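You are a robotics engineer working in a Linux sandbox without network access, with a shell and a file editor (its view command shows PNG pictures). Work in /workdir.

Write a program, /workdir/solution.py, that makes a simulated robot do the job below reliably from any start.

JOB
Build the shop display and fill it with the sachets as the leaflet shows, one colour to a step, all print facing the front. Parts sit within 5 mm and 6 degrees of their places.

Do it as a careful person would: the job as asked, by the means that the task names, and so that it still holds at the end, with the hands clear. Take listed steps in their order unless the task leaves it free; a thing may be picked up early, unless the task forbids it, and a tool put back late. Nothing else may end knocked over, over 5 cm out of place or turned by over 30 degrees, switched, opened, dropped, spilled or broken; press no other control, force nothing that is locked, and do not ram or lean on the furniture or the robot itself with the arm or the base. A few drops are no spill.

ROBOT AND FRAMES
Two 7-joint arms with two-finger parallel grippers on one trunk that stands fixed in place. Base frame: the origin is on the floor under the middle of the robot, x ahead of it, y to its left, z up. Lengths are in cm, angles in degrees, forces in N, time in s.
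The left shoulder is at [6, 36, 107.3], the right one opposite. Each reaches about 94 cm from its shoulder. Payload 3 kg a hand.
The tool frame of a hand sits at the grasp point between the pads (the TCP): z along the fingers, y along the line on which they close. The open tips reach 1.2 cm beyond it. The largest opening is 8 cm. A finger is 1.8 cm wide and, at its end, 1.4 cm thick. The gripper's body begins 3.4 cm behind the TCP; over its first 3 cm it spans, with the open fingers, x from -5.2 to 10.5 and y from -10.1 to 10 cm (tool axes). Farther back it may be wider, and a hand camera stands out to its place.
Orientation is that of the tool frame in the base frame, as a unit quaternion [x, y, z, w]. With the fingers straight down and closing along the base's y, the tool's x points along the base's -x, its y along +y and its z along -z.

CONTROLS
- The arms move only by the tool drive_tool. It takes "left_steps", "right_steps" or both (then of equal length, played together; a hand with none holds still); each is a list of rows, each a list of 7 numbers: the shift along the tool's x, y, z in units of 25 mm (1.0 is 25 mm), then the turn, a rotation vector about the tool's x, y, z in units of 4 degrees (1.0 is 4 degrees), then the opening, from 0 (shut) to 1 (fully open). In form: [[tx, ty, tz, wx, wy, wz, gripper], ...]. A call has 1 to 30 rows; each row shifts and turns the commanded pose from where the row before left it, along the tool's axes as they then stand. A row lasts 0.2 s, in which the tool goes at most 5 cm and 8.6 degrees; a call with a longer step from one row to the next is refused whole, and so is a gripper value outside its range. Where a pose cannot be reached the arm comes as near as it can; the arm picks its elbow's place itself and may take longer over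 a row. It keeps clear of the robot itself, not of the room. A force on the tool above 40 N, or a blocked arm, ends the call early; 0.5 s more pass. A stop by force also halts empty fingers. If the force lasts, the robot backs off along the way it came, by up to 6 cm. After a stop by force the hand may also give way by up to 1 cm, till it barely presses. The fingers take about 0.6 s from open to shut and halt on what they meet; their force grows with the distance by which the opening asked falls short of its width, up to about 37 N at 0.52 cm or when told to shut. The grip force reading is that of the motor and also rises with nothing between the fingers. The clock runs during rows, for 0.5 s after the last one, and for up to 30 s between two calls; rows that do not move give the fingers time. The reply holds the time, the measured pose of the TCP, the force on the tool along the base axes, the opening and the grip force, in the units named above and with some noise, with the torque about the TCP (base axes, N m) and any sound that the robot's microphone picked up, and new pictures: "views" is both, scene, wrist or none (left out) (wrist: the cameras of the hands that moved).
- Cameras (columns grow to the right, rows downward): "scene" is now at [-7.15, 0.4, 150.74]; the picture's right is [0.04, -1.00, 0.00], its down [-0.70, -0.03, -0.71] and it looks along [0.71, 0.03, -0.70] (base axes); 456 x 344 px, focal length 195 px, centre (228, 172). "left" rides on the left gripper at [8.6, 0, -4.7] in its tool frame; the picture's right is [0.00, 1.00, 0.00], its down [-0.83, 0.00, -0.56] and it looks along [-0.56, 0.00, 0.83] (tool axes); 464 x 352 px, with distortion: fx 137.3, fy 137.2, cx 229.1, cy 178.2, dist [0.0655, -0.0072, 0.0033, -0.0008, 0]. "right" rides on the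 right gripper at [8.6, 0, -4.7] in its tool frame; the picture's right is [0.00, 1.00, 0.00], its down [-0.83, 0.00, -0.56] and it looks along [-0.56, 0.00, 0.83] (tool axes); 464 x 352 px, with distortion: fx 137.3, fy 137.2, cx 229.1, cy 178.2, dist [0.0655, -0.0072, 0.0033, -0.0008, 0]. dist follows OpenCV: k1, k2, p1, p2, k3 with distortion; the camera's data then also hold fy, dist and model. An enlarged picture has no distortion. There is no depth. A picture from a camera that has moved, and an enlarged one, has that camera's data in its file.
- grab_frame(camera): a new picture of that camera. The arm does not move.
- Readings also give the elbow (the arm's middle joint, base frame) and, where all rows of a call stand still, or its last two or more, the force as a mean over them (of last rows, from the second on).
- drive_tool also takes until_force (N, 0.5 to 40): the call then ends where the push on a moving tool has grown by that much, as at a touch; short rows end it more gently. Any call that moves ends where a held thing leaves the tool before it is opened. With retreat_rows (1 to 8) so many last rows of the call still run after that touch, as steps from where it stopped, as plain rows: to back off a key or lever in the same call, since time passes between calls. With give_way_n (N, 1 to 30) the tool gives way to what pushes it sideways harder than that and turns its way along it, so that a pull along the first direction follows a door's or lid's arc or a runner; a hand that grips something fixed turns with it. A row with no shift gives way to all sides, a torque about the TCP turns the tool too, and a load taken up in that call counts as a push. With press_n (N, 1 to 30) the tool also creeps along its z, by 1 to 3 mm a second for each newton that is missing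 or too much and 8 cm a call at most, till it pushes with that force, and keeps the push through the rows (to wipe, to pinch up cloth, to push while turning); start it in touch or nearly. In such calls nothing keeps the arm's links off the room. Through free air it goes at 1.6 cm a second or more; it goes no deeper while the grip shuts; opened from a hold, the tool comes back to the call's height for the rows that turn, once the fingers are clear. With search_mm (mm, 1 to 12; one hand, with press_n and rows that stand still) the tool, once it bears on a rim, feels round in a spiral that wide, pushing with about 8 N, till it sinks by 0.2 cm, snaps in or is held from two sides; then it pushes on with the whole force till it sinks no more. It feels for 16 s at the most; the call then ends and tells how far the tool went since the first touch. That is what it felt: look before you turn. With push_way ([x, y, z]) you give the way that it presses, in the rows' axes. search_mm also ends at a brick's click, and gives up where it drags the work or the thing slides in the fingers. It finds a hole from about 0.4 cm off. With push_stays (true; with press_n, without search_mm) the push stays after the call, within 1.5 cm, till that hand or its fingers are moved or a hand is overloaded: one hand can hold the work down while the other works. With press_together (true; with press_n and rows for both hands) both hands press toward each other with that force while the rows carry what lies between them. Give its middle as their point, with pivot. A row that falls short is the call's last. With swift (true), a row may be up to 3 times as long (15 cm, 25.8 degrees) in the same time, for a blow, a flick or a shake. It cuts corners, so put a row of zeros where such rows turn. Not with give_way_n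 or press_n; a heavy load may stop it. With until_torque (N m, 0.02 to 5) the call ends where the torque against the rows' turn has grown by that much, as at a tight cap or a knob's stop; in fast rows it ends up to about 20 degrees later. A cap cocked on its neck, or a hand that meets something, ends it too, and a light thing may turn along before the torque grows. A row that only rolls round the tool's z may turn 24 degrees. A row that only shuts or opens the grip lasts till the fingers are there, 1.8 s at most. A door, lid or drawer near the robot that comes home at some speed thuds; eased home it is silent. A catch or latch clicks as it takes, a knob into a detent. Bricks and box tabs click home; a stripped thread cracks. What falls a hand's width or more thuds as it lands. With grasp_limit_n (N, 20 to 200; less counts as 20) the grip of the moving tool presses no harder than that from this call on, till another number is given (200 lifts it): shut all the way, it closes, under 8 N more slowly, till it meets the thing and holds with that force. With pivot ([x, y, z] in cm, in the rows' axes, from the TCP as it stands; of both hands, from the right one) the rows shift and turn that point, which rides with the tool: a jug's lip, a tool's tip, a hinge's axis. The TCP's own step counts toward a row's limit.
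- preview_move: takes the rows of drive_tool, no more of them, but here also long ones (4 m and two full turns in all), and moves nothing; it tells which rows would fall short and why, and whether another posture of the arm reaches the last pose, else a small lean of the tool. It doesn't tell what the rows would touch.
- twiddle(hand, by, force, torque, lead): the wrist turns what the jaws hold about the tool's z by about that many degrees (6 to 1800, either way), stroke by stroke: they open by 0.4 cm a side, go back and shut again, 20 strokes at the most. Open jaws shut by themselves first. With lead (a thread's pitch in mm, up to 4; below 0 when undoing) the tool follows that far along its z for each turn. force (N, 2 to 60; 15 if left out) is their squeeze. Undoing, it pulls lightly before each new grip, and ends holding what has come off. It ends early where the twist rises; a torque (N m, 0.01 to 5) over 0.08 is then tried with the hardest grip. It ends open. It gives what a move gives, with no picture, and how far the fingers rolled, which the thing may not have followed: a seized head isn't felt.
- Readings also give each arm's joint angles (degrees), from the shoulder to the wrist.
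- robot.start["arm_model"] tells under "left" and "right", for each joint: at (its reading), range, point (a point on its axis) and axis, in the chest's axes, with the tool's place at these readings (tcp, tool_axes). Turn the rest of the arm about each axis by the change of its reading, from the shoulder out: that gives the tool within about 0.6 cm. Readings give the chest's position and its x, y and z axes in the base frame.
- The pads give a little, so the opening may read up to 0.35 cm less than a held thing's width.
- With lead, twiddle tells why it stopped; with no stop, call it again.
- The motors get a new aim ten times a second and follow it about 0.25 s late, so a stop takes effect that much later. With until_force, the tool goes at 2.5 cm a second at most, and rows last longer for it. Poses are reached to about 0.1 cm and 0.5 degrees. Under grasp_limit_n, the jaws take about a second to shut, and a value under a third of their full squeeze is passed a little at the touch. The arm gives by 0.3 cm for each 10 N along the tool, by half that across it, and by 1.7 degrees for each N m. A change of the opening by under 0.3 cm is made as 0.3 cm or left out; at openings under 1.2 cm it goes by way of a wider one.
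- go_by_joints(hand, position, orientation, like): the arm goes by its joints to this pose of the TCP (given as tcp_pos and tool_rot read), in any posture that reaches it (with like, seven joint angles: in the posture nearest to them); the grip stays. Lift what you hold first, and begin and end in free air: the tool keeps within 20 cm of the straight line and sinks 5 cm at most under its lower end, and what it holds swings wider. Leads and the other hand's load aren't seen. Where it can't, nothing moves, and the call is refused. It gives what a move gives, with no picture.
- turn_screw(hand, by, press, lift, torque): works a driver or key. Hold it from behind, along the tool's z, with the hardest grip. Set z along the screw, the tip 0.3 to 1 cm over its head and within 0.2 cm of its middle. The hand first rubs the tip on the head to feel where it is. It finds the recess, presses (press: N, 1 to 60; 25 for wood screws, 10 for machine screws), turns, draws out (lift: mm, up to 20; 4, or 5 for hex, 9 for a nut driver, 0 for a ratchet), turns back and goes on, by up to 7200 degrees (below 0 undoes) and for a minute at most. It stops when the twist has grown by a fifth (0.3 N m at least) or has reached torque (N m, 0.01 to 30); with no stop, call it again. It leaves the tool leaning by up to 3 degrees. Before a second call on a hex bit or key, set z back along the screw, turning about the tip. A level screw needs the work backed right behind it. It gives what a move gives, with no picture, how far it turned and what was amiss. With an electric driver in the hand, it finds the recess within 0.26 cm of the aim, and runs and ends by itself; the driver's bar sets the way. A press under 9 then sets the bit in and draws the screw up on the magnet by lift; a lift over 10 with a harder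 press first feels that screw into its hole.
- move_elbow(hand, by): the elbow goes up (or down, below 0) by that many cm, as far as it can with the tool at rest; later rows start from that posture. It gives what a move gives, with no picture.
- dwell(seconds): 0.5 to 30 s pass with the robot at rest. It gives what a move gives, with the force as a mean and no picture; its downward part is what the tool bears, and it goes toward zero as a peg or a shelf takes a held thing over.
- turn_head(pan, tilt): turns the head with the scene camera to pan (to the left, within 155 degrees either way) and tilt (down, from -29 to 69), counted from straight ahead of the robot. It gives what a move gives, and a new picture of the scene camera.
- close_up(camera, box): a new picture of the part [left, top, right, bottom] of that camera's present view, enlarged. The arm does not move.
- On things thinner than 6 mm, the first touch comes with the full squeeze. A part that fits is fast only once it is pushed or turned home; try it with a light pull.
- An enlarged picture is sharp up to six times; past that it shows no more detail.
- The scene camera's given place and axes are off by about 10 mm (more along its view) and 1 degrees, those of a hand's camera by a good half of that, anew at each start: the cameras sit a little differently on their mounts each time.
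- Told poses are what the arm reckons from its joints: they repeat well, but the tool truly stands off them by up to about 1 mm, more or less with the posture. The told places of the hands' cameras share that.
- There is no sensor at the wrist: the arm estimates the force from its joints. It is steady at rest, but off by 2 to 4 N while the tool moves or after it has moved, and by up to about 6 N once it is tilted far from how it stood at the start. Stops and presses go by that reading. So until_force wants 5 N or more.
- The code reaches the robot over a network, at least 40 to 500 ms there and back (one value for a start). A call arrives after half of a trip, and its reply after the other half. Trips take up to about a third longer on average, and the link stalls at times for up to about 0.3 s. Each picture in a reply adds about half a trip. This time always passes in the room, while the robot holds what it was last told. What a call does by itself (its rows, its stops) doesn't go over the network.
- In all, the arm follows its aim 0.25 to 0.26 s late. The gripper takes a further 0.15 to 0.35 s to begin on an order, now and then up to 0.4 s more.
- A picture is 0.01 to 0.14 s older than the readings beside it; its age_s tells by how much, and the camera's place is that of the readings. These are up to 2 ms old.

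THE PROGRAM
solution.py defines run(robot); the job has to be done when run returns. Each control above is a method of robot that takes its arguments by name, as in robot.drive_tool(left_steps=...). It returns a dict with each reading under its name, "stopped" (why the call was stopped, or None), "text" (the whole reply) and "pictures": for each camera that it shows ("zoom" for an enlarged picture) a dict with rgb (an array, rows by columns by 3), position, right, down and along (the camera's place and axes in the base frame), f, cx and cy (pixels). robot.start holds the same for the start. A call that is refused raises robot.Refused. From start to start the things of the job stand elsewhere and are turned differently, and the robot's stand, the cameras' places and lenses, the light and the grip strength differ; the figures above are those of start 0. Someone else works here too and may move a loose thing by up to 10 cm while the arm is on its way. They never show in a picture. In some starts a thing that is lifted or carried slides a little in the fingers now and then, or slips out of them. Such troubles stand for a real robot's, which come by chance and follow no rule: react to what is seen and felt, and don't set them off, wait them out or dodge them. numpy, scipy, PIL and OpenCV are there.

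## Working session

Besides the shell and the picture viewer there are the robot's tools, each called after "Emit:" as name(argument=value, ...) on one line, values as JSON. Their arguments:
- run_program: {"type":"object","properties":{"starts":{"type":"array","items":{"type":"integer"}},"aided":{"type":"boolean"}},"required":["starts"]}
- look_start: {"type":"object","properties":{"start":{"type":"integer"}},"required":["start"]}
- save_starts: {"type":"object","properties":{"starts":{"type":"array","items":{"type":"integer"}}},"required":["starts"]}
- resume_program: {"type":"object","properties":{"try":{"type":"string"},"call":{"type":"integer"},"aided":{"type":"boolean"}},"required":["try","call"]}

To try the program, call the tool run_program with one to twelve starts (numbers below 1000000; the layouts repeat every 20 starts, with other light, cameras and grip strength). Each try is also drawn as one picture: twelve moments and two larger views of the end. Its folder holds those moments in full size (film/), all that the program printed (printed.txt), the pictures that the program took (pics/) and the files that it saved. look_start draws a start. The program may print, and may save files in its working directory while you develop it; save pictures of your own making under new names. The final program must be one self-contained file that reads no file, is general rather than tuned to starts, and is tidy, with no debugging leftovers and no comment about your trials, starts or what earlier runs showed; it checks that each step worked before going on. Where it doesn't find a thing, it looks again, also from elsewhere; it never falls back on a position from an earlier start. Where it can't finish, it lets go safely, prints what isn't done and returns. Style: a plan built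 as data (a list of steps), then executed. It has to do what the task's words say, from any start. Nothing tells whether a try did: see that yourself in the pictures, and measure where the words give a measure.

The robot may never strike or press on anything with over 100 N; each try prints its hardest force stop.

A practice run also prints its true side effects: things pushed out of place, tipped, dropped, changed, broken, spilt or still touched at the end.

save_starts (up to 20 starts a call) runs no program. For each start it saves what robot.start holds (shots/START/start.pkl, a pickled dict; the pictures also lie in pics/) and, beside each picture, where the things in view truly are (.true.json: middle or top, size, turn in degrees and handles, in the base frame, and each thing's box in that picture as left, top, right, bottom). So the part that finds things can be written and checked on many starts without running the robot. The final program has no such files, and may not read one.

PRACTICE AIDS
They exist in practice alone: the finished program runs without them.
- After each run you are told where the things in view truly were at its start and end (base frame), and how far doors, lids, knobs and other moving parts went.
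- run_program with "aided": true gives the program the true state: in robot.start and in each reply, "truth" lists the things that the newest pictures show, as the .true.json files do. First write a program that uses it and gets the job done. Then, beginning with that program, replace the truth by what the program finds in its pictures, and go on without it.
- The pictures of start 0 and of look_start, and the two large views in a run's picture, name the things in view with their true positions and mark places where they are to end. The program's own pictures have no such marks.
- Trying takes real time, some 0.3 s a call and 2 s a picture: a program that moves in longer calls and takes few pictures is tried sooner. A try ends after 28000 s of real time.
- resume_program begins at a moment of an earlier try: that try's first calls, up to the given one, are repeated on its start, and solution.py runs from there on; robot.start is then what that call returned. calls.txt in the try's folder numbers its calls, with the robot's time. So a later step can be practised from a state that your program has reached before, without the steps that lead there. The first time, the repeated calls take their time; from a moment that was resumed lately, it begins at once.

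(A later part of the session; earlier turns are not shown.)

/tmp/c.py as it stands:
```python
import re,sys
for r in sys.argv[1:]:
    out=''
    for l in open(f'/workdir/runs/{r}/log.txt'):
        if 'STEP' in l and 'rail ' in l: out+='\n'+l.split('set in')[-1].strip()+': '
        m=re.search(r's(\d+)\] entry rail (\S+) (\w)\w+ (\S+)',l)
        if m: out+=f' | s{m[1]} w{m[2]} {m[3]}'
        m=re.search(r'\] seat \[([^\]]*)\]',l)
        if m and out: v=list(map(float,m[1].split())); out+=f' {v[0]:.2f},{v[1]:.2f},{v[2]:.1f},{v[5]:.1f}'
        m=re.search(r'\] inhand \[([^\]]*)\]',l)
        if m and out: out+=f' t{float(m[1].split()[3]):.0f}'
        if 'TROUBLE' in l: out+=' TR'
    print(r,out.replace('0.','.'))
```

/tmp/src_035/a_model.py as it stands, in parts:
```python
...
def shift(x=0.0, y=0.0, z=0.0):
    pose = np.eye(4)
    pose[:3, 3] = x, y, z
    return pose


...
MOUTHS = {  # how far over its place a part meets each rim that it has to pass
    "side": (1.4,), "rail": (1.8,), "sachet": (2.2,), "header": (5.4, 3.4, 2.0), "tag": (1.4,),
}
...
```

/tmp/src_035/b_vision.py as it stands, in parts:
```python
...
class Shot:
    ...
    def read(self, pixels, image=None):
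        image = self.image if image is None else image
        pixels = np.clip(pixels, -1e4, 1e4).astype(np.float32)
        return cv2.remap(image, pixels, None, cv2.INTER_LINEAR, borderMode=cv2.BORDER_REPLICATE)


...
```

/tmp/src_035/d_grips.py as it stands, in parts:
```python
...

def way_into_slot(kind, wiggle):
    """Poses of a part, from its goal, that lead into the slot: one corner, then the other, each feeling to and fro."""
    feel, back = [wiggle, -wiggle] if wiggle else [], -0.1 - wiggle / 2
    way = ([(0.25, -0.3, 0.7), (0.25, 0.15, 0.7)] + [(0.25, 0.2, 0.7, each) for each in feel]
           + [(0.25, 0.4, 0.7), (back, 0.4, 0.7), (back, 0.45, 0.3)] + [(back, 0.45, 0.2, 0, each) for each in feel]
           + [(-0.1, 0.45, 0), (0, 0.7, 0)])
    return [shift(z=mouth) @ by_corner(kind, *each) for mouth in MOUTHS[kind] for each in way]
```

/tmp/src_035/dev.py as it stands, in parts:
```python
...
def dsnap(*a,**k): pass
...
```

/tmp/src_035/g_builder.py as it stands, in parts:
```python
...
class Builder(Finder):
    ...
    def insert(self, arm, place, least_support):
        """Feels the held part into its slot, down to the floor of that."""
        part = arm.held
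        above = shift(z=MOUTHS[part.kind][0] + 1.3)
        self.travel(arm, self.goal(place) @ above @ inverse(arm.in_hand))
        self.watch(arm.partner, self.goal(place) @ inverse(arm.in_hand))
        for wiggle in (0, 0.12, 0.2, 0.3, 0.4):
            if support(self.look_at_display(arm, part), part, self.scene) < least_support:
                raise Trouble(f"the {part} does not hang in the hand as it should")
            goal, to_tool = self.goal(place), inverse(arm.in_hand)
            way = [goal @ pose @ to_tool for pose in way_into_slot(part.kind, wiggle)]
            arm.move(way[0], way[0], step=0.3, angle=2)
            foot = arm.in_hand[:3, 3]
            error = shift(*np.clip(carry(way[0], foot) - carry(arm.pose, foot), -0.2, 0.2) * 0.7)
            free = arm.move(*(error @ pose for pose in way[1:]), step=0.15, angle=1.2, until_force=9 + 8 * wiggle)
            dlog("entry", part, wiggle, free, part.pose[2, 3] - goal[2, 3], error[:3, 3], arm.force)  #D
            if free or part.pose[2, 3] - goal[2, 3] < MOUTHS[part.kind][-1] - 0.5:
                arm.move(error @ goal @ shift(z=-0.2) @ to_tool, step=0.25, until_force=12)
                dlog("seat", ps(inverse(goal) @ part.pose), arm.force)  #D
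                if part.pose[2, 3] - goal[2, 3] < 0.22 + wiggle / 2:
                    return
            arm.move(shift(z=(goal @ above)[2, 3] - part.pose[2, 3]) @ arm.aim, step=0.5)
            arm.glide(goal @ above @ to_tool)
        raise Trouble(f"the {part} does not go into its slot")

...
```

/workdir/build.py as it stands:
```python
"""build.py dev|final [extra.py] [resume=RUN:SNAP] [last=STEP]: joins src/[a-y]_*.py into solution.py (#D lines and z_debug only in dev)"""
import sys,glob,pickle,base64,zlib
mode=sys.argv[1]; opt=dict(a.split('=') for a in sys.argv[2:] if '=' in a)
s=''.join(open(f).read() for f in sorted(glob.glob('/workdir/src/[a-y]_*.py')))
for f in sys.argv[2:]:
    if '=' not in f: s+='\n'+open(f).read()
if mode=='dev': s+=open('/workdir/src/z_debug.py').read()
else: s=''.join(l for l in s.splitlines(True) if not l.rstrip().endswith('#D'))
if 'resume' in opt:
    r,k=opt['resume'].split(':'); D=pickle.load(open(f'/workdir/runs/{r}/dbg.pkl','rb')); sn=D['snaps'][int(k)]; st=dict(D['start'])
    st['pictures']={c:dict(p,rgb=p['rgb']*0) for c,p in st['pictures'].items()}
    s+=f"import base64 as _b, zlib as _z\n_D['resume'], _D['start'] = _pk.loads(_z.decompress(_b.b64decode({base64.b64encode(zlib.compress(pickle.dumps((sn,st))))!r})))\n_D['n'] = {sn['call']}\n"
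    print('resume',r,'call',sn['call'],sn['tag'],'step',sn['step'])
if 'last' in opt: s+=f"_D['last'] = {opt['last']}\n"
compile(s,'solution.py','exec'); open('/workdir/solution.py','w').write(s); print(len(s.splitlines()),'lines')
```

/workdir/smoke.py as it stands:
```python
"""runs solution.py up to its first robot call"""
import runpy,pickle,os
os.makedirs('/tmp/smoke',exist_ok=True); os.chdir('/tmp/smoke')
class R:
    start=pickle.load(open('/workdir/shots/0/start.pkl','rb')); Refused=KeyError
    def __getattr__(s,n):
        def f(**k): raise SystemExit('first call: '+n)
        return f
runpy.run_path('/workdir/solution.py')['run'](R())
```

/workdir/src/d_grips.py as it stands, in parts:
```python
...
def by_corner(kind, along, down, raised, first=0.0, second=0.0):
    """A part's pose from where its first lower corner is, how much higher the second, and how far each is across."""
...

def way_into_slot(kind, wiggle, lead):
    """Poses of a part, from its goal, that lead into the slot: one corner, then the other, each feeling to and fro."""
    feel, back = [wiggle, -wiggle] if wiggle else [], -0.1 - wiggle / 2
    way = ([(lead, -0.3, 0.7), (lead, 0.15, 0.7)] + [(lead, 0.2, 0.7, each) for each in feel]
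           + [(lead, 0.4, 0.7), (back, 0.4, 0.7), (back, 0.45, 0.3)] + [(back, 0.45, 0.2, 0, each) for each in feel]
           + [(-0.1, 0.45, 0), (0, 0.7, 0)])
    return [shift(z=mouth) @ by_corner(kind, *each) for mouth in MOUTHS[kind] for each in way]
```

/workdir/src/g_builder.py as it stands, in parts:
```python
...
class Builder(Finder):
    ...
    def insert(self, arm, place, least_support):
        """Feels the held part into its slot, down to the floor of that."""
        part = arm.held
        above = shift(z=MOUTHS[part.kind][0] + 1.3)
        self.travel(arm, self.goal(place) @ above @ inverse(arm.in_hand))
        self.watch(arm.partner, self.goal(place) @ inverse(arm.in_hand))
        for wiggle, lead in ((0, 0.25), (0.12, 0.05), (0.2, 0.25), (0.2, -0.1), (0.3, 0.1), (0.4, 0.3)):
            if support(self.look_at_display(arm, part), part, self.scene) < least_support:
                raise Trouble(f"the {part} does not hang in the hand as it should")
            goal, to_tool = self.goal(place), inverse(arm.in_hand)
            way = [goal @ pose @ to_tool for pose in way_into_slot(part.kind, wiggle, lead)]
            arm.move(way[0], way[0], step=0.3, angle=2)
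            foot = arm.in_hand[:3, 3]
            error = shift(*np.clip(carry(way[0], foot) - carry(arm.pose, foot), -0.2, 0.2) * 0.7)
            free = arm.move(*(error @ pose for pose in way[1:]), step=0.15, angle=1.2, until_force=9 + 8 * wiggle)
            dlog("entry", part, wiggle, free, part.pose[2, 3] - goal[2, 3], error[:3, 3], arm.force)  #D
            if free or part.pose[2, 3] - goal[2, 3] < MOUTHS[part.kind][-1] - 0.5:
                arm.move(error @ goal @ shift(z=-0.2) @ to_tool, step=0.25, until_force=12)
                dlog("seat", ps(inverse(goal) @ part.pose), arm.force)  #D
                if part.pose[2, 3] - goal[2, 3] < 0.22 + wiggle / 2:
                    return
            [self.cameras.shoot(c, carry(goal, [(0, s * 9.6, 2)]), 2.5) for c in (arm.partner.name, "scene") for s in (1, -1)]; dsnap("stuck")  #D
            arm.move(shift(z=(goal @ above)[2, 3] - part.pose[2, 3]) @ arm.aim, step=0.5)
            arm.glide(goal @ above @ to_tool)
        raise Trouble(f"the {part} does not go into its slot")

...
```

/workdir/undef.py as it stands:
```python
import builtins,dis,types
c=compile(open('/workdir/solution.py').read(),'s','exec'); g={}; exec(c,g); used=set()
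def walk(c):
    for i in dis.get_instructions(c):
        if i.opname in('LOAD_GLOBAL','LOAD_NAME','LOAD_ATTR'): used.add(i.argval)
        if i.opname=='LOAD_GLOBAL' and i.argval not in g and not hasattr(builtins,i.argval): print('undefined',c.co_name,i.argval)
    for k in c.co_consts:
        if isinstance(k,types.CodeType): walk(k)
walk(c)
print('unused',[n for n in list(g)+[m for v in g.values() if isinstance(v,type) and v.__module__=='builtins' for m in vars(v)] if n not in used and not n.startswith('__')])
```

```bash
cd /workdir && ls runs | tail -30; for r in $(ls runs | grep -E '03[4678]_start(206|301)'); do python3 /tmp/c.py $r; done; cat src/dev.py
```

```text
031_start12
032_start107
033_start200
033_start205
033_start206
033_start210
033_start213
033_start214
033_start217
033_start218
034_start206
035_start301
035_start303
035_start304
035_start306
035_start309
035_start312
035_start314
035_start315
035_start316
035_start319
036_start301
036_start303
036_start306
036_start309
036_start319
037_start206
037_start301
038_start206
038_start301
034_start206  TR TR TR TR TR TR TR TR
036_start301 
rail 1:  t0 | s27 w0 T -.04,-.06,-.1,.1
rail 2:  t-0 | s31 w0 T -.05,-.13,.8,-.1 t4 | s32 w.12 T -.05,-.06,.7,.1 t5 | s33 w.2 T -.07,-.05,.8,.0 t5 | s34 w.3 T -.09,-.02,.9,.5 t-5 | s35 w.4 T -.09,-.18,.8,-.2 TR t0 | s39 w0 T -.06,-.09,.9,-.2 t5 | s40 w.12 F t-0 | s41 w.2 T -.15,.00,.0,.3
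rail 3:  t0 | s45 w0 T -.10,-.04,.0,.4
rail 4:  t1 | s49 w0 T -.07,-.12,.1,.2
rail 5:  t-0 | s53 w0 T -.05,-.09,.0,.2 t1 .10,.04,.2,-.3 t1 .06,.01,.1,-.1 t1 .06,.02,.1,-.3 t0 .12,.07,.1,-.4 t-0 .05,.10,.2,-.1 t0 .12,-.01,.1,-.3 t-0 .06,.05,.1,-.1 t0 .10,.04,.1,-.0 t-0 .03,.01,.2,-.1 t-0 .06,.08,.2,.1 t-0 .12,.15,.1,.0 t0 .03,-.02,.0,.1 t0 .04,-.04,.0,.1
037_start206 
rail 1:  t-0 | s27 w0 T -.04,-.02,-.0,-.2
rail 2:  t-0 | s31 w0 T -.06,-.04,-.0,.2
rail 3:  t-0 | s35 w0 T -.08,-.09,.8,.0 t4 | s36 w.12 T -.09,-.03,.8,.1 t1 | s37 w.2 T -.04,-.09,.8,-.1 t5 | s38 w.3 T -.12,-.05,.8,.4 t-5 | s39 w.4 T -.10,-.06,.9,-.3 TR t-0 | s43 w0 F t-1 | s44 w.12 T -.06,-.10,.9,-.2 t5 | s45 w.2 T -.09,-.04,.9,.2 t5 | s46 w.3 T -.10,-.07,1.0,-.4 t5 | s47 w.4 T -.08,-.00,.1,.3
rail 4:  t-0 | s51 w0 T -.06,-.00,.9,-.3 t4 | s52 w.12 T -.10,-.02,.8,.1 t5 | s53 w.2 T .06,-.07,1.0,-.5 t6 | s54 w.3 F t-0 | s55 w.4 T -.11,.01,.1,.3
rail 5:  t0 | s59 w0 T -.10,-.01,.9,-.0 t4 | s60 w.12 T -.03,-.07,.9,.1 t5 | s61 w.2 T -.07,-.12,.9,-.1 t5 | s62 w.3 T -.05,-.06,.9,.1 t5 | s63 w.4 T -.12,.06,.0,.2
037_start301 
rail 1:  t0 | s27 w0 T -.03,-.11,-.1,.2
rail 2:  t0 | s31 w0 T -.06,-.10,-.1,.2
rail 3:  t-0 | s35 w0 F t0 | s36 w.12 T -.01,-.12,.9,-.0 t5 | s37 w.2 T -.04,-.10,.8,-.2 t5 | s38 w.3 T -.11,-.06,.0,.5
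rail 4:  t0 | s42 w0 T -.01,-.16,.9,-.0 t5 | s43 w.12 T -.06,-.10,.1,.3
rail 5:  t0 | s47 w0 F t-0 | s48 w.12 T -.09,-.07,.1,.2
038_start206 
rail 1:  t-0 | s27 w0 T -.03,-.07,.7,-.2 t2 | s29 w.12 T .01,.04,-.1,.1
rail 2:  t-0 | s33 w0 T -.02,-.05,.8,-.1 t4 | s35 w.12 T -.03,.00,-.1,.2
rail 3:  t-0 | s39 w0 T -.10,.03,.8,-.0 t4 | s41 w.12 F t-0 | s43 w.2 T -.08,-.07,.8,-.1 t5 | s45 w.2 T -.09,-.02,.8,.1 t4 | s47 w.3 T -.02,-.02,.8,-.3 t5 | s49 w.4 F TR TR TR t-0 | s64 w0 T -.12,-.08,.9,-.1 t4 | s66 w.12 T -.09,-.04,.8,.1 t5 | s68 w.2 T -.07,-.04,.8,-.1 t4 | s70 w.2 T -.03,-.04,.8,-.1 t5 | s72 w.3 T -.05,-.02,.9,-.2 t5 | s74 w.4 T -.03,.05,.9,.2 TR t-0 | s81 w0 F t0 | s83 w.12 T -.09,-.04,.8,-.0 t4 | s85 w.2 F t-0 | s87 w.2 T -.07,-.06,.8,-.3 t5 | s89 w.3 F t-0 | s91 w.4 T -.04,-.06,.9,-.2 TR t-0 | s96 w0 F t0 | s98 w.12 F t0 | s100 w.2 F t0 | s102 w.2 T -.13,-.05,.9,.2 t5 | s104 w.3 F t-0 | s106 w.4 T -.15,.01,.2,.5
rail 4:  t0 | s110 w0 T -.08,-.04,.8,.1 t5 | s112 w.12 T -.08,-.02,.8,.1 t5 | s114 w.2 T .02,-.01,1.0,-.2 t5 | s116 w.2 T -.11,-.08,.9,.2 t5 | s118 w.3 T -.03,-.02,.9,-.3 t5 | s120 w.4 T -.04,-.03,.9,-.0 TR t-0 | s127 w0 T -.06,-.06,.9,.1 t5 | s129 w.12 T -.11,-.05,.8,-.1 t5 | s131 w.2 T -.04,-.03,.9,-.1 t5 | s133 w.2 T -.10,-.05,.9,.3 t5 | s135 w.3 T -.13,-.09,.3,.2
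rail 5:  t0 | s139 w0 T -.07,-.14,.9,.1 t5 | s141 w.12 F t1 | s143 w.2 T -.12,-.07,.9,.1 t5 | s145 w.2 T -.06,-.01,.8,.3 t5 | s147 w.3 T -.03,-.02,.9,-.1 t5 | s149 w.4 T -.05,-.02,.9,.1 TR t0 | s154 w0 T -.05,-.05,.1,.1
038_start301  TR t0 .02,.05,.1,.4 t-0 .03,.00,.0,.3
rail 1:  t-1 | s31 w0 T -.02,-.06,-.1,.1
rail 2:  t-0 | s35 w0 T -.06,-.07,-.1,.2
rail 3:  t0 | s39 w0 T -.07,-.06,.7,.2 t2 | s41 w.12 T -.04,-.05,.8,-.1 t5 | s43 w.2 T -.11,-.06,-.1,.1
rail 4:  t0 | s47 w0 T -.07,-.11,.9,-.1 t5 | s49 w.12 T -.06,-.09,.1,.2
rail 5:  t-0 | s53 w0 F t1 | s55 w.12 T -.12,-.10,.1,.4
import pickle,time,sys
import glob
for _f in sorted(glob.glob('/workdir/src/[a-y]_*.py')): exec(compile(open(_f).read(),_f,'exec'))
np.set_printoptions(precision=2,suppress=True,linewidth=160)
def draw(shot,things,scene,k=2):
    im=cv2.resize(shot.rgb[...,::-1].copy(),None,fx=k,fy=k,interpolation=cv2.INTER_CUBIC)
    for e in scanned_edges([shot],[t for t in things if t.pose is not None],scene,.3):
        w=.8+.07*e.scale; o,s=e.nearest(np.zeros(len(e)),w)
        for p,a,oo,ss,ww in zip(e.pixels,e.along,o,s,w):
            c=(0,255,0) if abs(oo)<1.3*ww and ss>.3 else (255,0,255)
            q=(p+.5)*k-.5
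            cv2.line(im,tuple(((q-a*2.5)*16).astype(int)),tuple(((q+a*2.5)*16).astype(int)),c,1,cv2.LINE_AA,4)
    return im
def sheet(ims,cols,name='/workdir/pics/m.png'):
    h=max(i.shape[0] for i in ims);w=max(i.shape[1] for i in ims)
    M=np.zeros((h*((len(ims)+cols-1)//cols),w*cols,3),'u1')
    for n,i in enumerate(ims): M[n//cols*h:n//cols*h+i.shape[0],n%cols*w:n%cols*w+i.shape[1]]=i
    cv2.imwrite(name,M)
def ps(T): return np.r_[T[:3,3],turn_of(T)]
def faces(shots,thing,scene,extra=()):
    """least-squares offset of each box face"""
    rows={};A=[];b=[];W=[]
    for th in (thing,*extra):
      for e in scanned_edges(shots,[th],scene,.6):
        o,s=e.nearest(np.zeros(len(e)),.2*e.scale); J=e.slope(th.pose)[:,:3]; L=carry(inverse(th.pose),e.points)
        for i in range(len(e)):
            if s[i]<.4: continue
            A.append({rows.setdefault((k,round(L[i,k],2)),len(rows)):J[i,k]/e.scale[i] for k in range(3) if k!=e.axes[i]}); b.append(o[i]/e.scale[i]); W.append(e.weight[i])
    M=np.zeros((len(A),len(rows)))
    for i,a in enumerate(A):
        for j,v in a.items(): M[i,j]=v
    b=np.array(b);x=np.zeros(len(rows))
    for c in (.3,.2,.1,.07,.05,.05):
        w=np.array(W)/(1+((b-M@x)/c)**2); x=np.linalg.solve(M.T@(w[:,None]*M)+.5*np.eye(len(x)),M.T@(w*b))
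    n=(w[:,None]*M**2).sum(0)
    print(thing,' '.join(f"{'xyz'[k]}{v:g}:{x[j]:+.2f}" for (k,v),j in sorted(rows.items()) if n[j]>1.5))
def fingers(tool,w):
    return [Thing('obstacle',tool,boxes=[box(1.3,(s*(w/2-.3),s*(w/2+1.7)),(-1.5,1.5),'robot') for s in (1,-1)]+[box(1.4,(s*(w/2),s*(w/2+3)),(-4,-1),'robot') for s in (1,-1)]+[box(3.2,10.2,(-12,-3.3),'robot')])]
def load(run):
    run=run if '/' in run else glob.glob(f'/workdir/runs/{run}')[0]
    return pickle.load(open(run+'/dbg.pkl','rb'))
def snap(D,k):
    s=D['snaps'][k]; mounts=dict(s['mounts']); shots=[]
    scene=[Thing(kind,pose,col) for kind,col,pose in s['things']]
    for n,slack in s['shots']:
        d=D['shots'][n]; sh=Shot(dict(d['pic'],rgb=cv2.imdecode(d['jpg'],1)),d['camera'],mounts,[Thing('obstacle',p,boxes=[(b,'robot') for b in bs]) for p,bs in d['robot']]); sh.slack=slack; shots.append(sh)
    return shots,scene
def dlog(*a): print(*[round(x,2) if isinstance(x,float) else x for x in a])
def djob(j): pass
def dsnap(*a,**k): pass
def dtruth(p): return ''
class Mock:
    Refused=KeyError
    def __init__(s,start): s.start=start
    def preview_move(s,**k): return {}
def restore(D,k):
    """a Builder on a mock robot, in the state of snap k"""
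    s=D['snaps'][k]; j=Builder(Mock(D.get('start') or pickle.load(open('/workdir/shots/0/start.pkl','rb')))); sc=j.scene
    for t,(kind,colour,pose) in zip(sc,s['things']): t.dress(colour); t.pose=pose
    j.seats={sc[p]:(sc[c],T) for p,(c,T) in s['seats'].items()}; j.built={k:sc[p] for k,p in s['built'].items()}
    j.lost={sc[p]:T for p,T in s.get('lost',{}).items()}; j.cameras.mounts.update(s['mounts'])
    j.keep_out=[Thing('obstacle',p,boxes=[(b,'white') for b in bs]) for p,bs in s.get('keep',[])]
    for a in j.arms:
        a.pose,a.width,h,a.in_hand,a.opening=s['arms'][a.name]; a.held=None if h is None else sc[h]; a.aim=a.pose
    return j
def rectify(shot,pose,o,u,v,w,h,ppc):
    """picture of the plane through o spanned by u (right), v (down) in the frame pose; ticks each cm"""
    U,V=np.meshgrid((np.arange(int(w*ppc))+.5)/ppc,(np.arange(int(h*ppc))+.5)/ppc)
    P=np.array(o,float)+U[...,None]*np.array(u,float)+V[...,None]*np.array(v,float)
    im=shot.read(shot.project(carry(pose,P))[0],shot.rgb)[...,::-1].copy()
    for k in range(int(w)+1): im[:6,min(int(k*ppc),im.shape[1]-1)]=(0,255,0)
    for k in range(int(h)+1): im[min(int(k*ppc),im.shape[0]-1),:6]=(0,255,0)
    return im
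```

```bash
cd /workdir && sed -n 365,424p src/g_builder.py; sed -n 470,520p src/g_builder.py
```

```text
        arm.move(shift(z=8) @ arm.aim)

    def next_grip(self, giver, place):
        """The other hand's pinch, one that inserts the part or else leaves room for that, and the giver's pose."""
        part, taker = giver.held, giver.partner
        pinches = [pinch for pinch in pinches_of(part) if not pinch.shallow]
        useful = {arm: [p for p in pinches if self.can_insert(arm, part, p.tool, p.width, place)] for arm in self.arms}
        passing = (pinch for pinch in pinches
                   if any(hands_apart(pinch.tool, pinch.width, p.tool, p.width) for p in useful[giver][:5]))
        possible = (pinch for pinch in itertools.chain(useful[taker], passing)
                    if hands_apart(inverse(giver.in_hand), giver.width, pinch.tool, pinch.width, margin=0.4))
        for pinch in itertools.islice(possible, 12):
            giving = self.meeting(giver, pinch.tool)
            if giving is not None:
                dlog("handover", part, pinch in useful[taker], pinch.width, ps(pinch.tool), ps(giving), lean_of(giving), lean_of(giving @ giver.in_hand @ pinch.tool), len(useful[taker]))  #D
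                return pinch, giving
        return None, None

    def hand_over(self, giver, place):
        """Passes the held part to the other hand; where that cannot be done, lays it down to be taken anew."""
        part, taker = giver.held, giver.partner
        self.park(taker)
        pinch, giving = self.next_grip(giver, place)
        if not pinch:
            self.lay_down(giver)
            raise Lost(part, "cannot be passed to the other hand")
        self.travel(giver, giving)
        taker.opening = min(pinch.width + 2, OPEN)
        self.travel(taker, shift(y=10 * taker.side) @ part.pose @ pinch.tool @ shift(z=-7))
        taker.glide(part.pose @ pinch.tool @ shift(z=-7), step=1.5)
        giver.in_hand = self.fit_load(giver, [self.cameras.shoot(arm.name, outline(part)) for arm in self.arms], 0)[1]
        dsnap("handover")  #D
        target = part.pose @ pinch.tool
        taker.glide(target @ shift(z=-5), step=1.0)
        taker.move(target, target, step=0.5, until_force=10)
        if gap(taker.pose, target)[0] < 0.5:
            taker.set_opening(0.0)
        if max(pinch.width - 0.4, EMPTY) < taker.width < pinch.width + 0.25:
            taker.held, taker.in_hand, giver.held = part, inverse(pinch.tool), None
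        leaving = giver if taker.held else taker
        leaving.set_opening(min(leaving.width + 2, OPEN))
        leaving.move(leaving.aim @ shift(z=-6), shift(y=10 * leaving.side) @ leaving.aim @ shift(z=-8), step=1.0)
        self.park(leaving)
        if giver.held:
            raise Trouble(f"the {taker.name} hand did not get hold of the {part}")
        return taker

    # ------------------------------------------------------------------------ setting in

    def look_at_display(self, arm, part):
        """Fits the display and a part, held over it or just let go, to pictures from both hands."""
        watcher = arm.partner
        shots = [self.cameras.shoot(watcher.name, outline(part, self.base), 2.5),
                 self.cameras.shoot(arm.name, np.r_[outline(part), [part.pose[:3, 3] - (0, 0, 3)]], 3.0)]
        if not self.follow(shots[:1], self.base):
            self.locate(watcher, self.base)
            raise Trouble("the display was not where it had been")
        self.fit_display(arm, part, shots)
        dsnap("display", part=self.scene.index(part))  #D
        return shots
        raise Trouble(f"the {part} does not go into its slot")

    def let_go(self, arm, place):
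        """Opens the hand, takes it up and checks that the part stands in its place."""
        part, arm.held, width = arm.held, None, arm.width
        if part.kind == "sachet":  # it takes its rail to the middle, and settles between the barely opened fingers
            astray = (inverse(self.base.pose) @ self.goal(place))[1, 3] - place[2] * POCKET_Y
            arm.move(shift(*(0.05 - astray) * self.base.pose[:3, 1]) @ arm.aim, step=0.15)
            arm.set_opening(THICKNESS["sachet"] + 0.2)
        arm.set_opening(min(width + 1.1, OPEN))
        part.pose = self.goal(place)
        arm.move(shift(z=3) @ arm.aim, step=1.0)
        arm.opening = max(arm.opening, 3.0)
        arm.move(*[arm.drawn_in(shift(z=4) @ arm.aim, 71)] * 2)
        shots = self.look_at_display(arm, part)
        dlog("placed", place, support(shots, part, self.scene), evidence(shots, part, self.scene), ps(inverse(self.goal(place)) @ part.pose), dtruth(part))  #D
        if not self.shows_seated(shots, part):
            part.pose = self.goal(place)
            shots = self.front_views(arm)
            self.fit_display(arm, part, shots)
            dsnap("front", part=self.scene.index(part))  #D
            if not self.shows_seated(shots, part):
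                raise Lost(part, "does not show in its place")

    def shows_seated(self, shots, part):
        """Whether the pictures show a part as fitted: its print in front, and neither end up on the slot's rim."""
        seated, rim = part.pose, MOUTHS[part.kind][-1]
        ratings = [evidence(shots, part, self.scene)]
        for cocked in (by_corner(part.kind, 0.15, 0, rim), by_corner(part.kind, -0.15, -rim, -rim)):
            part.pose = seated @ cocked
            fit(shots, [part], [Play([part], (0.2, 0.2, 0.1, 0.5, 0.5, 0.5))], self.scene, (0.3, 0.1))
            ratings.append(evidence(shots, part, self.scene) - 3)
        part.pose = seated
        dlog("seated?", np.array(ratings), self.lettering(shots, part))  #D
        return np.argmax(ratings) == 0 and support(shots, part, self.scene) > 0.5 and self.lettering(shots, part) >= 0

    def tip_sachets(self, place, push):
        """Tips both sachets of a step with the open fingertips, so far behind the middle or (below 0) before it."""
        middle, way = self.goal(place), np.sign(push)
        corner_to_tool = turn(y=-25 if way > 0 else 0) @ DOWN @ shift(0.9 * way, 0, -TIP)
        self.stroke(*(middle @ shift(x, 0, 9.9) @ corner_to_tool for x in (-1.6 * way, push)), OPEN)

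    def straighten(self, step, pushes, span):
        """Tips a step's sachets by the given pushes, which centre their feet, till their tops are within a span."""
        arm, sachets = self.right, [self.built["sachet", step, side] for side in (-1, 1)]
        middle = ("sachet", step, 0)
        for attempt in range(3):
            for push in pushes if attempt else ():
                self.tip_sachets(middle, np.sign(push) * max(abs(push), 0.18 * attempt))
            arm.opening = 1.8
            self.watch(self.left, self.goal(middle) @ shift(z=10) @ DOWN)
```

```bash
cd /workdir && cp /tmp/src_035/d_grips.py src/d_grips.py && cat > /tmp/e.py <<'EOF'
exec(open('/workdir/ed.py').read())
import re
p='/workdir/src/g_builder.py'; s=open(p).read()
s=s.replace("for wiggle, lead in ((0, 0.25), (0.12, 0.05), (0.2, 0.25), (0.2, -0.1), (0.3, 0.1), (0.4, 0.3)):","for wiggle in (0, 0.12, 0.2, 0.3, 0.4):")
s=s.replace("way_into_slot(part.kind, wiggle, lead)","way_into_slot(part.kind, wiggle)")
s=''.join(l for l in s.splitlines(True) if 'dsnap("stuck")' not in l)
open(p,'w').write(s)
p='/workdir/src/d_grips.py'; s=open(p).read()
i=s.index('def way_into_slot')
s=s[:i]+'''def way_into_slot(kind, wiggle):
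    """Poses of a part, from its goal, that lead into the slot: one corner, then the other, each feeling to and fro."""
    feel, back = [wiggle, -wiggle] if wiggle else [], -0.1 - wiggle / 2
    way = [(0.25, -0.3, 0.7), (0.25, 0.15, 0.7), *[(0.25, 0.2, 0.7, each) for each in feel], (0.25, 0.4, 0.7)]
    if kind == "rail" and wiggle:  # it turns between the fingers, and bears on the rim only while the hand sinks
        sweep = 0.18 + wiggle / 2
        way += [(-0.1, 0.4, 0.7, 0, -sweep), (-0.1, 0.45, 0.4, 0, -sweep), (-0.1, 0.8, 0, 0, sweep), (0, 0.8, 0)]
    else:
        way += [(back, 0.4, 0.7), (back, 0.45, 0.3), *[(back, 0.45, 0.2, 0, each) for each in feel],
                (-0.1, 0.45, 0), (0, 0.7, 0)]
    return [shift(z=mouth) @ by_corner(kind, *each) for mouth in MOUTHS[kind] for each in way]
'''
open(p,'w').write(s)
EOF
python3 /tmp/e.py; diff -ru /tmp/src_035 src --exclude=__pycache__ | grep '^[+-]'; python3 build.py dev last=13; python3 undef.py
```

```text
--- /tmp/src_035/d_grips.py	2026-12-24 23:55:17.553452962 +0000
+++ src/d_grips.py	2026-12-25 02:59:42.694625703 +0000
-    way = ([(0.25, -0.3, 0.7), (0.25, 0.15, 0.7)] + [(0.25, 0.2, 0.7, each) for each in feel]
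-           + [(0.25, 0.4, 0.7), (back, 0.4, 0.7), (back, 0.45, 0.3)] + [(back, 0.45, 0.2, 0, each) for each in feel]
-           + [(-0.1, 0.45, 0), (0, 0.7, 0)])
+    way = [(0.25, -0.3, 0.7), (0.25, 0.15, 0.7), *[(0.25, 0.2, 0.7, each) for each in feel], (0.25, 0.4, 0.7)]
+    if kind == "rail" and wiggle:  # it turns between the fingers, and bears on the rim only while the hand sinks
+        sweep = 0.18 + wiggle / 2
+        way += [(-0.1, 0.4, 0.7, 0, -sweep), (-0.1, 0.45, 0.4, 0, -sweep), (-0.1, 0.8, 0, 0, sweep), (0, 0.8, 0)]
+    else:
+        way += [(back, 0.4, 0.7), (back, 0.45, 0.3), *[(back, 0.45, 0.2, 0, each) for each in feel],
+                (-0.1, 0.45, 0), (0, 0.7, 0)]
--- /tmp/src_035/g_builder.py	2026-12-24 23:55:17.553800703 +0000
+++ src/g_builder.py	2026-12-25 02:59:42.694260382 +0000
-            if np.linalg.norm(way) < 1.5:
+            if abs(way[0]) < 1.5 and abs(way[1]) < 3:
--- /tmp/src_035/h_plan.py	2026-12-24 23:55:17.553783183 +0000
+++ src/h_plan.py	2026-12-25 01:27:17.592275529 +0000
+    ("draw the hands back", Builder.clear_hands, ()),
2138 lines
unused []
```

```bash
cd /workdir && cat > /tmp/e.py <<'EOF'
p='/workdir/src/g_builder.py'; s=open(p).read()
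s=s.replace("for wiggle in (0, 0.12, 0.2, 0.3, 0.4):","for wiggle, sign in zip((0, 0.12, 0.2, 0.3, 0.4), itertools.cycle((1, -1))):")
s=s.replace("way_into_slot(part.kind, wiggle)","way_into_slot(part.kind, wiggle, sign)")
open(p,'w').write(s)
p='/workdir/src/d_grips.py'; s=open(p).read()
s=s.replace("def way_into_slot(kind, wiggle):","def way_into_slot(kind, wiggle, sign):")
s=s.replace("""        sweep = 0.18 + wiggle / 2
        way += [(-0.1, 0.4, 0.7, 0, -sweep), (-0.1, 0.45, 0.4, 0, -sweep), (-0.1, 0.8, 0, 0, sweep), (0, 0.8, 0)]""",
"""        sweep = sign * (0.18 + wiggle / 2)
        way += [(-0.1, 0.4, 0.7, 0, sweep), (-0.1, 0.45, 0.4, 0, sweep), (-0.1, 0.8, 0, 0, -sweep), (0, 0.8, 0)]""")
open(p,'w').write(s)
EOF
python3 /tmp/e.py; python3 build.py dev last=13; python3 undef.py
```

```text
2138 lines
unused []
```

Emit:
run_program(starts=[206,301], aided=true)

```text
start 206: the program ran to its end; ended at 388 s after 241 calls; force stops 0; side effects: none; picture: runs/039_start206/film.png
truly, at the start (base frame, cm): display base middle [75.5, 12.1, 73.0], turned -89.0 degrees; stepped side middle [70.3, -25.4, 79.0], turned -90.0 degrees; stepped side middle [70.3, -29.8, 79.0], turned -90.0 degrees; pocket rail middle [79.5, 51.1, 74.0], turned -7.0 degrees; pocket rail middle [78.9, 46.1, 74.0], turned -7.0 degrees; pocket rail middle [78.2, 41.2, 74.0], turned -7.0 degrees; pocket rail middle [77.6, 36.2, 74.0], turned -7.0 degrees; pocket rail middle [76.9, 31.2, 74.0], turned -7.0 degrees; moringa sachet middle [72.3, -16.5, 77.8], turned -90.0 degrees; moringa sachet middle [65.1, -7.1, 77.8], turned -90.0 degrees; roselle sachet middle [75.9, -16.5, 77.8], turned -90.0 degrees; roselle sachet middle [68.7, -7.1, 77.8], turned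 -90.0 degrees; lemongrass sachet middle [61.5, -7.1, 77.8], turned -90.0 degrees; lemongrass sachet middle [68.7, -16.5, 77.8], turned -90.0 degrees; blue pea sachet middle [65.1, -16.5, 77.8], turned -90.0 degrees; blue pea sachet middle [75.9, -7.1, 77.8], turned -90.0 degrees
truly, at the end (base frame, cm): display base middle [53.9, 10.7, 73.0], turned -89.0 degrees; stepped side middle [55.2, 20.8, 79.0], turned -89.0 degrees; stepped side middle [55.6, 1.0, 79.0], turned -89.0 degrees; pocket rail middle [60.1, 10.9, 82.4], turned -89.0 degrees; pocket rail middle [57.1, 10.9, 80.8], turned -89.0 degrees; pocket rail middle [54.1, 10.7, 79.2], turned -89.0 degrees; pocket rail middle [51.1, 10.7, 77.6], turned -89.0 degrees; pocket rail middle [48.1, 10.6, 76.0], turned -89.0 degrees; moringa sachet middle [72.3, -16.5, 77.8], turned -90.0 degrees; moringa sachet middle [65.1, -7.1, 77.8], turned -90.0 degrees; roselle sachet middle [75.9, -16.5, 77.8], turned -90.0 degrees; roselle sachet middle [68.7, -7.1, 77.8], turned -90.0 degrees; lemongrass sachet middle [61.5, -7.1, 77.8], turned -90.0 degrees; lemongrass sachet middle [68.7, -16.5, 77.8], turned -90.0 degrees; blue pea sachet middle [65.1, -16.5, 77.8], turned -90.0 degrees; blue pea sachet middle [75.9, -7.1, 77.8], turned -90.0 degrees
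The display is built and filled.

start 301: the program ran to its end; ended at 475 s after 261 calls; force stops 0; side effects: none; picture: runs/039_start301/film.png
truly, at the start (base frame, cm): display base middle [70.9, 3.0, 73.0], turned -87.0 degrees; stepped side middle [66.3, -35.3, 79.0], turned -90.0 degrees; stepped side middle [66.3, -39.7, 79.0], turned -90.0 degrees; pocket rail middle [73.7, 41.2, 74.0], turned -2.0 degrees; pocket rail middle [73.5, 36.2, 74.0], turned -2.0 degrees; pocket rail middle [73.3, 31.2, 74.0], turned -2.0 degrees; pocket rail middle [73.2, 26.2, 74.0], turned -2.0 degrees; pocket rail middle [73.0, 21.2, 74.0], turned -2.0 degrees; moringa sachet middle [68.3, -26.4, 77.8], turned -90.0 degrees; moringa sachet middle [61.1, -17.0, 77.8], turned -90.0 degrees; roselle sachet middle [71.9, -26.4, 77.8], turned -90.0 degrees; roselle sachet middle [64.7, -17.0, 77.8], turned -90.0 degrees; lemongrass sachet middle [57.5, -17.0, 77.8], turned -90.0 degrees; lemongrass sachet middle [64.7, -26.4, 77.8], turned -90.0 degrees; blue pea sachet middle [61.1, -26.4, 77.8], turned -90.0 degrees; blue pea sachet middle [71.9, -17.0, 77.8], turned -90.0 degrees
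truly, at the end (base frame, cm): display base middle [60.4, 2.3, 73.0], turned -88.0 degrees; stepped side middle [61.6, 12.3, 79.0], turned -88.0 degrees; stepped side middle [62.3, -7.5, 79.0], turned -88.0 degrees; pocket rail middle [66.6, 2.6, 82.4], turned -88.0 degrees; pocket rail middle [63.6, 2.5, 80.8], turned -88.0 degrees; pocket rail middle [60.6, 2.4, 79.2], turned -88.0 degrees; pocket rail middle [57.7, 2.1, 77.6], turned -88.0 degrees; pocket rail middle [54.7, 2.0, 76.0], turned -88.0 degrees; moringa sachet middle [68.3, -26.4, 77.8], turned -90.0 degrees; moringa sachet middle [61.1, -17.0, 77.8], turned -90.0 degrees; roselle sachet middle [71.9, -26.4, 77.8], turned -90.0 degrees; roselle sachet middle [64.7, -17.0, 77.8], turned -90.0 degrees; lemongrass sachet middle [57.5, -17.0, 77.8], turned -90.0 degrees; lemongrass sachet middle [64.7, -26.4, 77.8], turned -90.0 degrees; blue pea sachet middle [61.1, -26.4, 77.8], turned -90.0 degrees; blue pea sachet middle [71.9, -17.0, 77.8], turned -90.0 degrees
The display is built and filled.
```

```bash
cd /workdir; python3 /tmp/c.py 039_start206 039_start301
```

```text
039_start206 
rail 1:  t-1 | s27 w0 T .01,-.06,-.1,-.1
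rail 2:  t-1 | s31 w0 T -.02,-.07,-.1,-.0
rail 3:  t-0 | s35 w0 F t0 | s36 w.12 F -.06,-.06,.0,-.3
rail 4:  t0 | s40 w0 T -.06,-.00,.0,.2
rail 5:  t0 | s44 w0 T -.06,.00,.9,.2 t-4 | s45 w.12 T -.08,-.05,.1,.1
039_start301 
rail 1:  t-1 | s27 w0 T -.07,-.03,-.1,.1
rail 2:  t-0 | s31 w0 T -.07,-.11,.7,.3 t2 | s32 w.12 T -.05,-.05,.7,-.1 t4 | s33 w.2 T -.12,-.09,.0,.1
rail 3:  t-0 | s37 w0 T -.09,-.09,.8,-.0 t4 | s38 w.12 T -.05,-.02,.9,-.2 t5 | s39 w.2 T -.11,-.04,-.0,.3
rail 4:  t0 | s43 w0 T -.06,-.08,.1,.2
rail 5:  t0 | s47 w0 T -.06,-.05,.9,.1 t5 | s48 w.12 T -.06,-.07,.0,.2
```

```bash
cd /workdir && python3 build.py final; python3 smoke.py; python3 undef.py; awk 'length>120' solution.py; diff /tmp/solution_035.py solution.py; cp solution.py /tmp/solution_040.py; rm -rf /tmp/src_040; cp -r src /tmp/src_040
```

```text
2023 lines
unused ['run']
937c937
< def way_into_slot(kind, wiggle):
---
> def way_into_slot(kind, wiggle, sign):
940,942c940,946
<     way = ([(0.25, -0.3, 0.7), (0.25, 0.15, 0.7)] + [(0.25, 0.2, 0.7, each) for each in feel]
<            + [(0.25, 0.4, 0.7), (back, 0.4, 0.7), (back, 0.45, 0.3)] + [(back, 0.45, 0.2, 0, each) for each in feel]
<            + [(-0.1, 0.45, 0), (0, 0.7, 0)])
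---
>     way = [(0.25, -0.3, 0.7), (0.25, 0.15, 0.7), *[(0.25, 0.2, 0.7, each) for each in feel], (0.25, 0.4, 0.7)]
>     if kind == "rail" and wiggle:  # it turns between the fingers, and bears on the rim only while the hand sinks
>         sweep = sign * (0.18 + wiggle / 2)
>         way += [(-0.1, 0.4, 0.7, 0, sweep), (-0.1, 0.45, 0.4, 0, sweep), (-0.1, 0.8, 0, 0, -sweep), (0, 0.8, 0)]
>     else:
>         way += [(back, 0.4, 0.7), (back, 0.45, 0.3), *[(back, 0.45, 0.2, 0, each) for each in feel],
>                 (-0.1, 0.45, 0), (0, 0.7, 0)]
1408c1412
<             if np.linalg.norm(way) < 1.5:
---
>             if abs(way[0]) < 1.5 and abs(way[1]) < 3:
1830c1834
<         for wiggle in (0, 0.12, 0.2, 0.3, 0.4):
---
>         for wiggle, sign in zip((0, 0.12, 0.2, 0.3, 0.4), itertools.cycle((1, -1))):
1834c1838
<             way = [goal @ pose @ to_tool for pose in way_into_slot(part.kind, wiggle)]
---
>             way = [goal @ pose @ to_tool for pose in way_into_slot(part.kind, wiggle, sign)]
2002a2007
>     ("draw the hands back", Builder.clear_hands, ()),first call: preview_move
```

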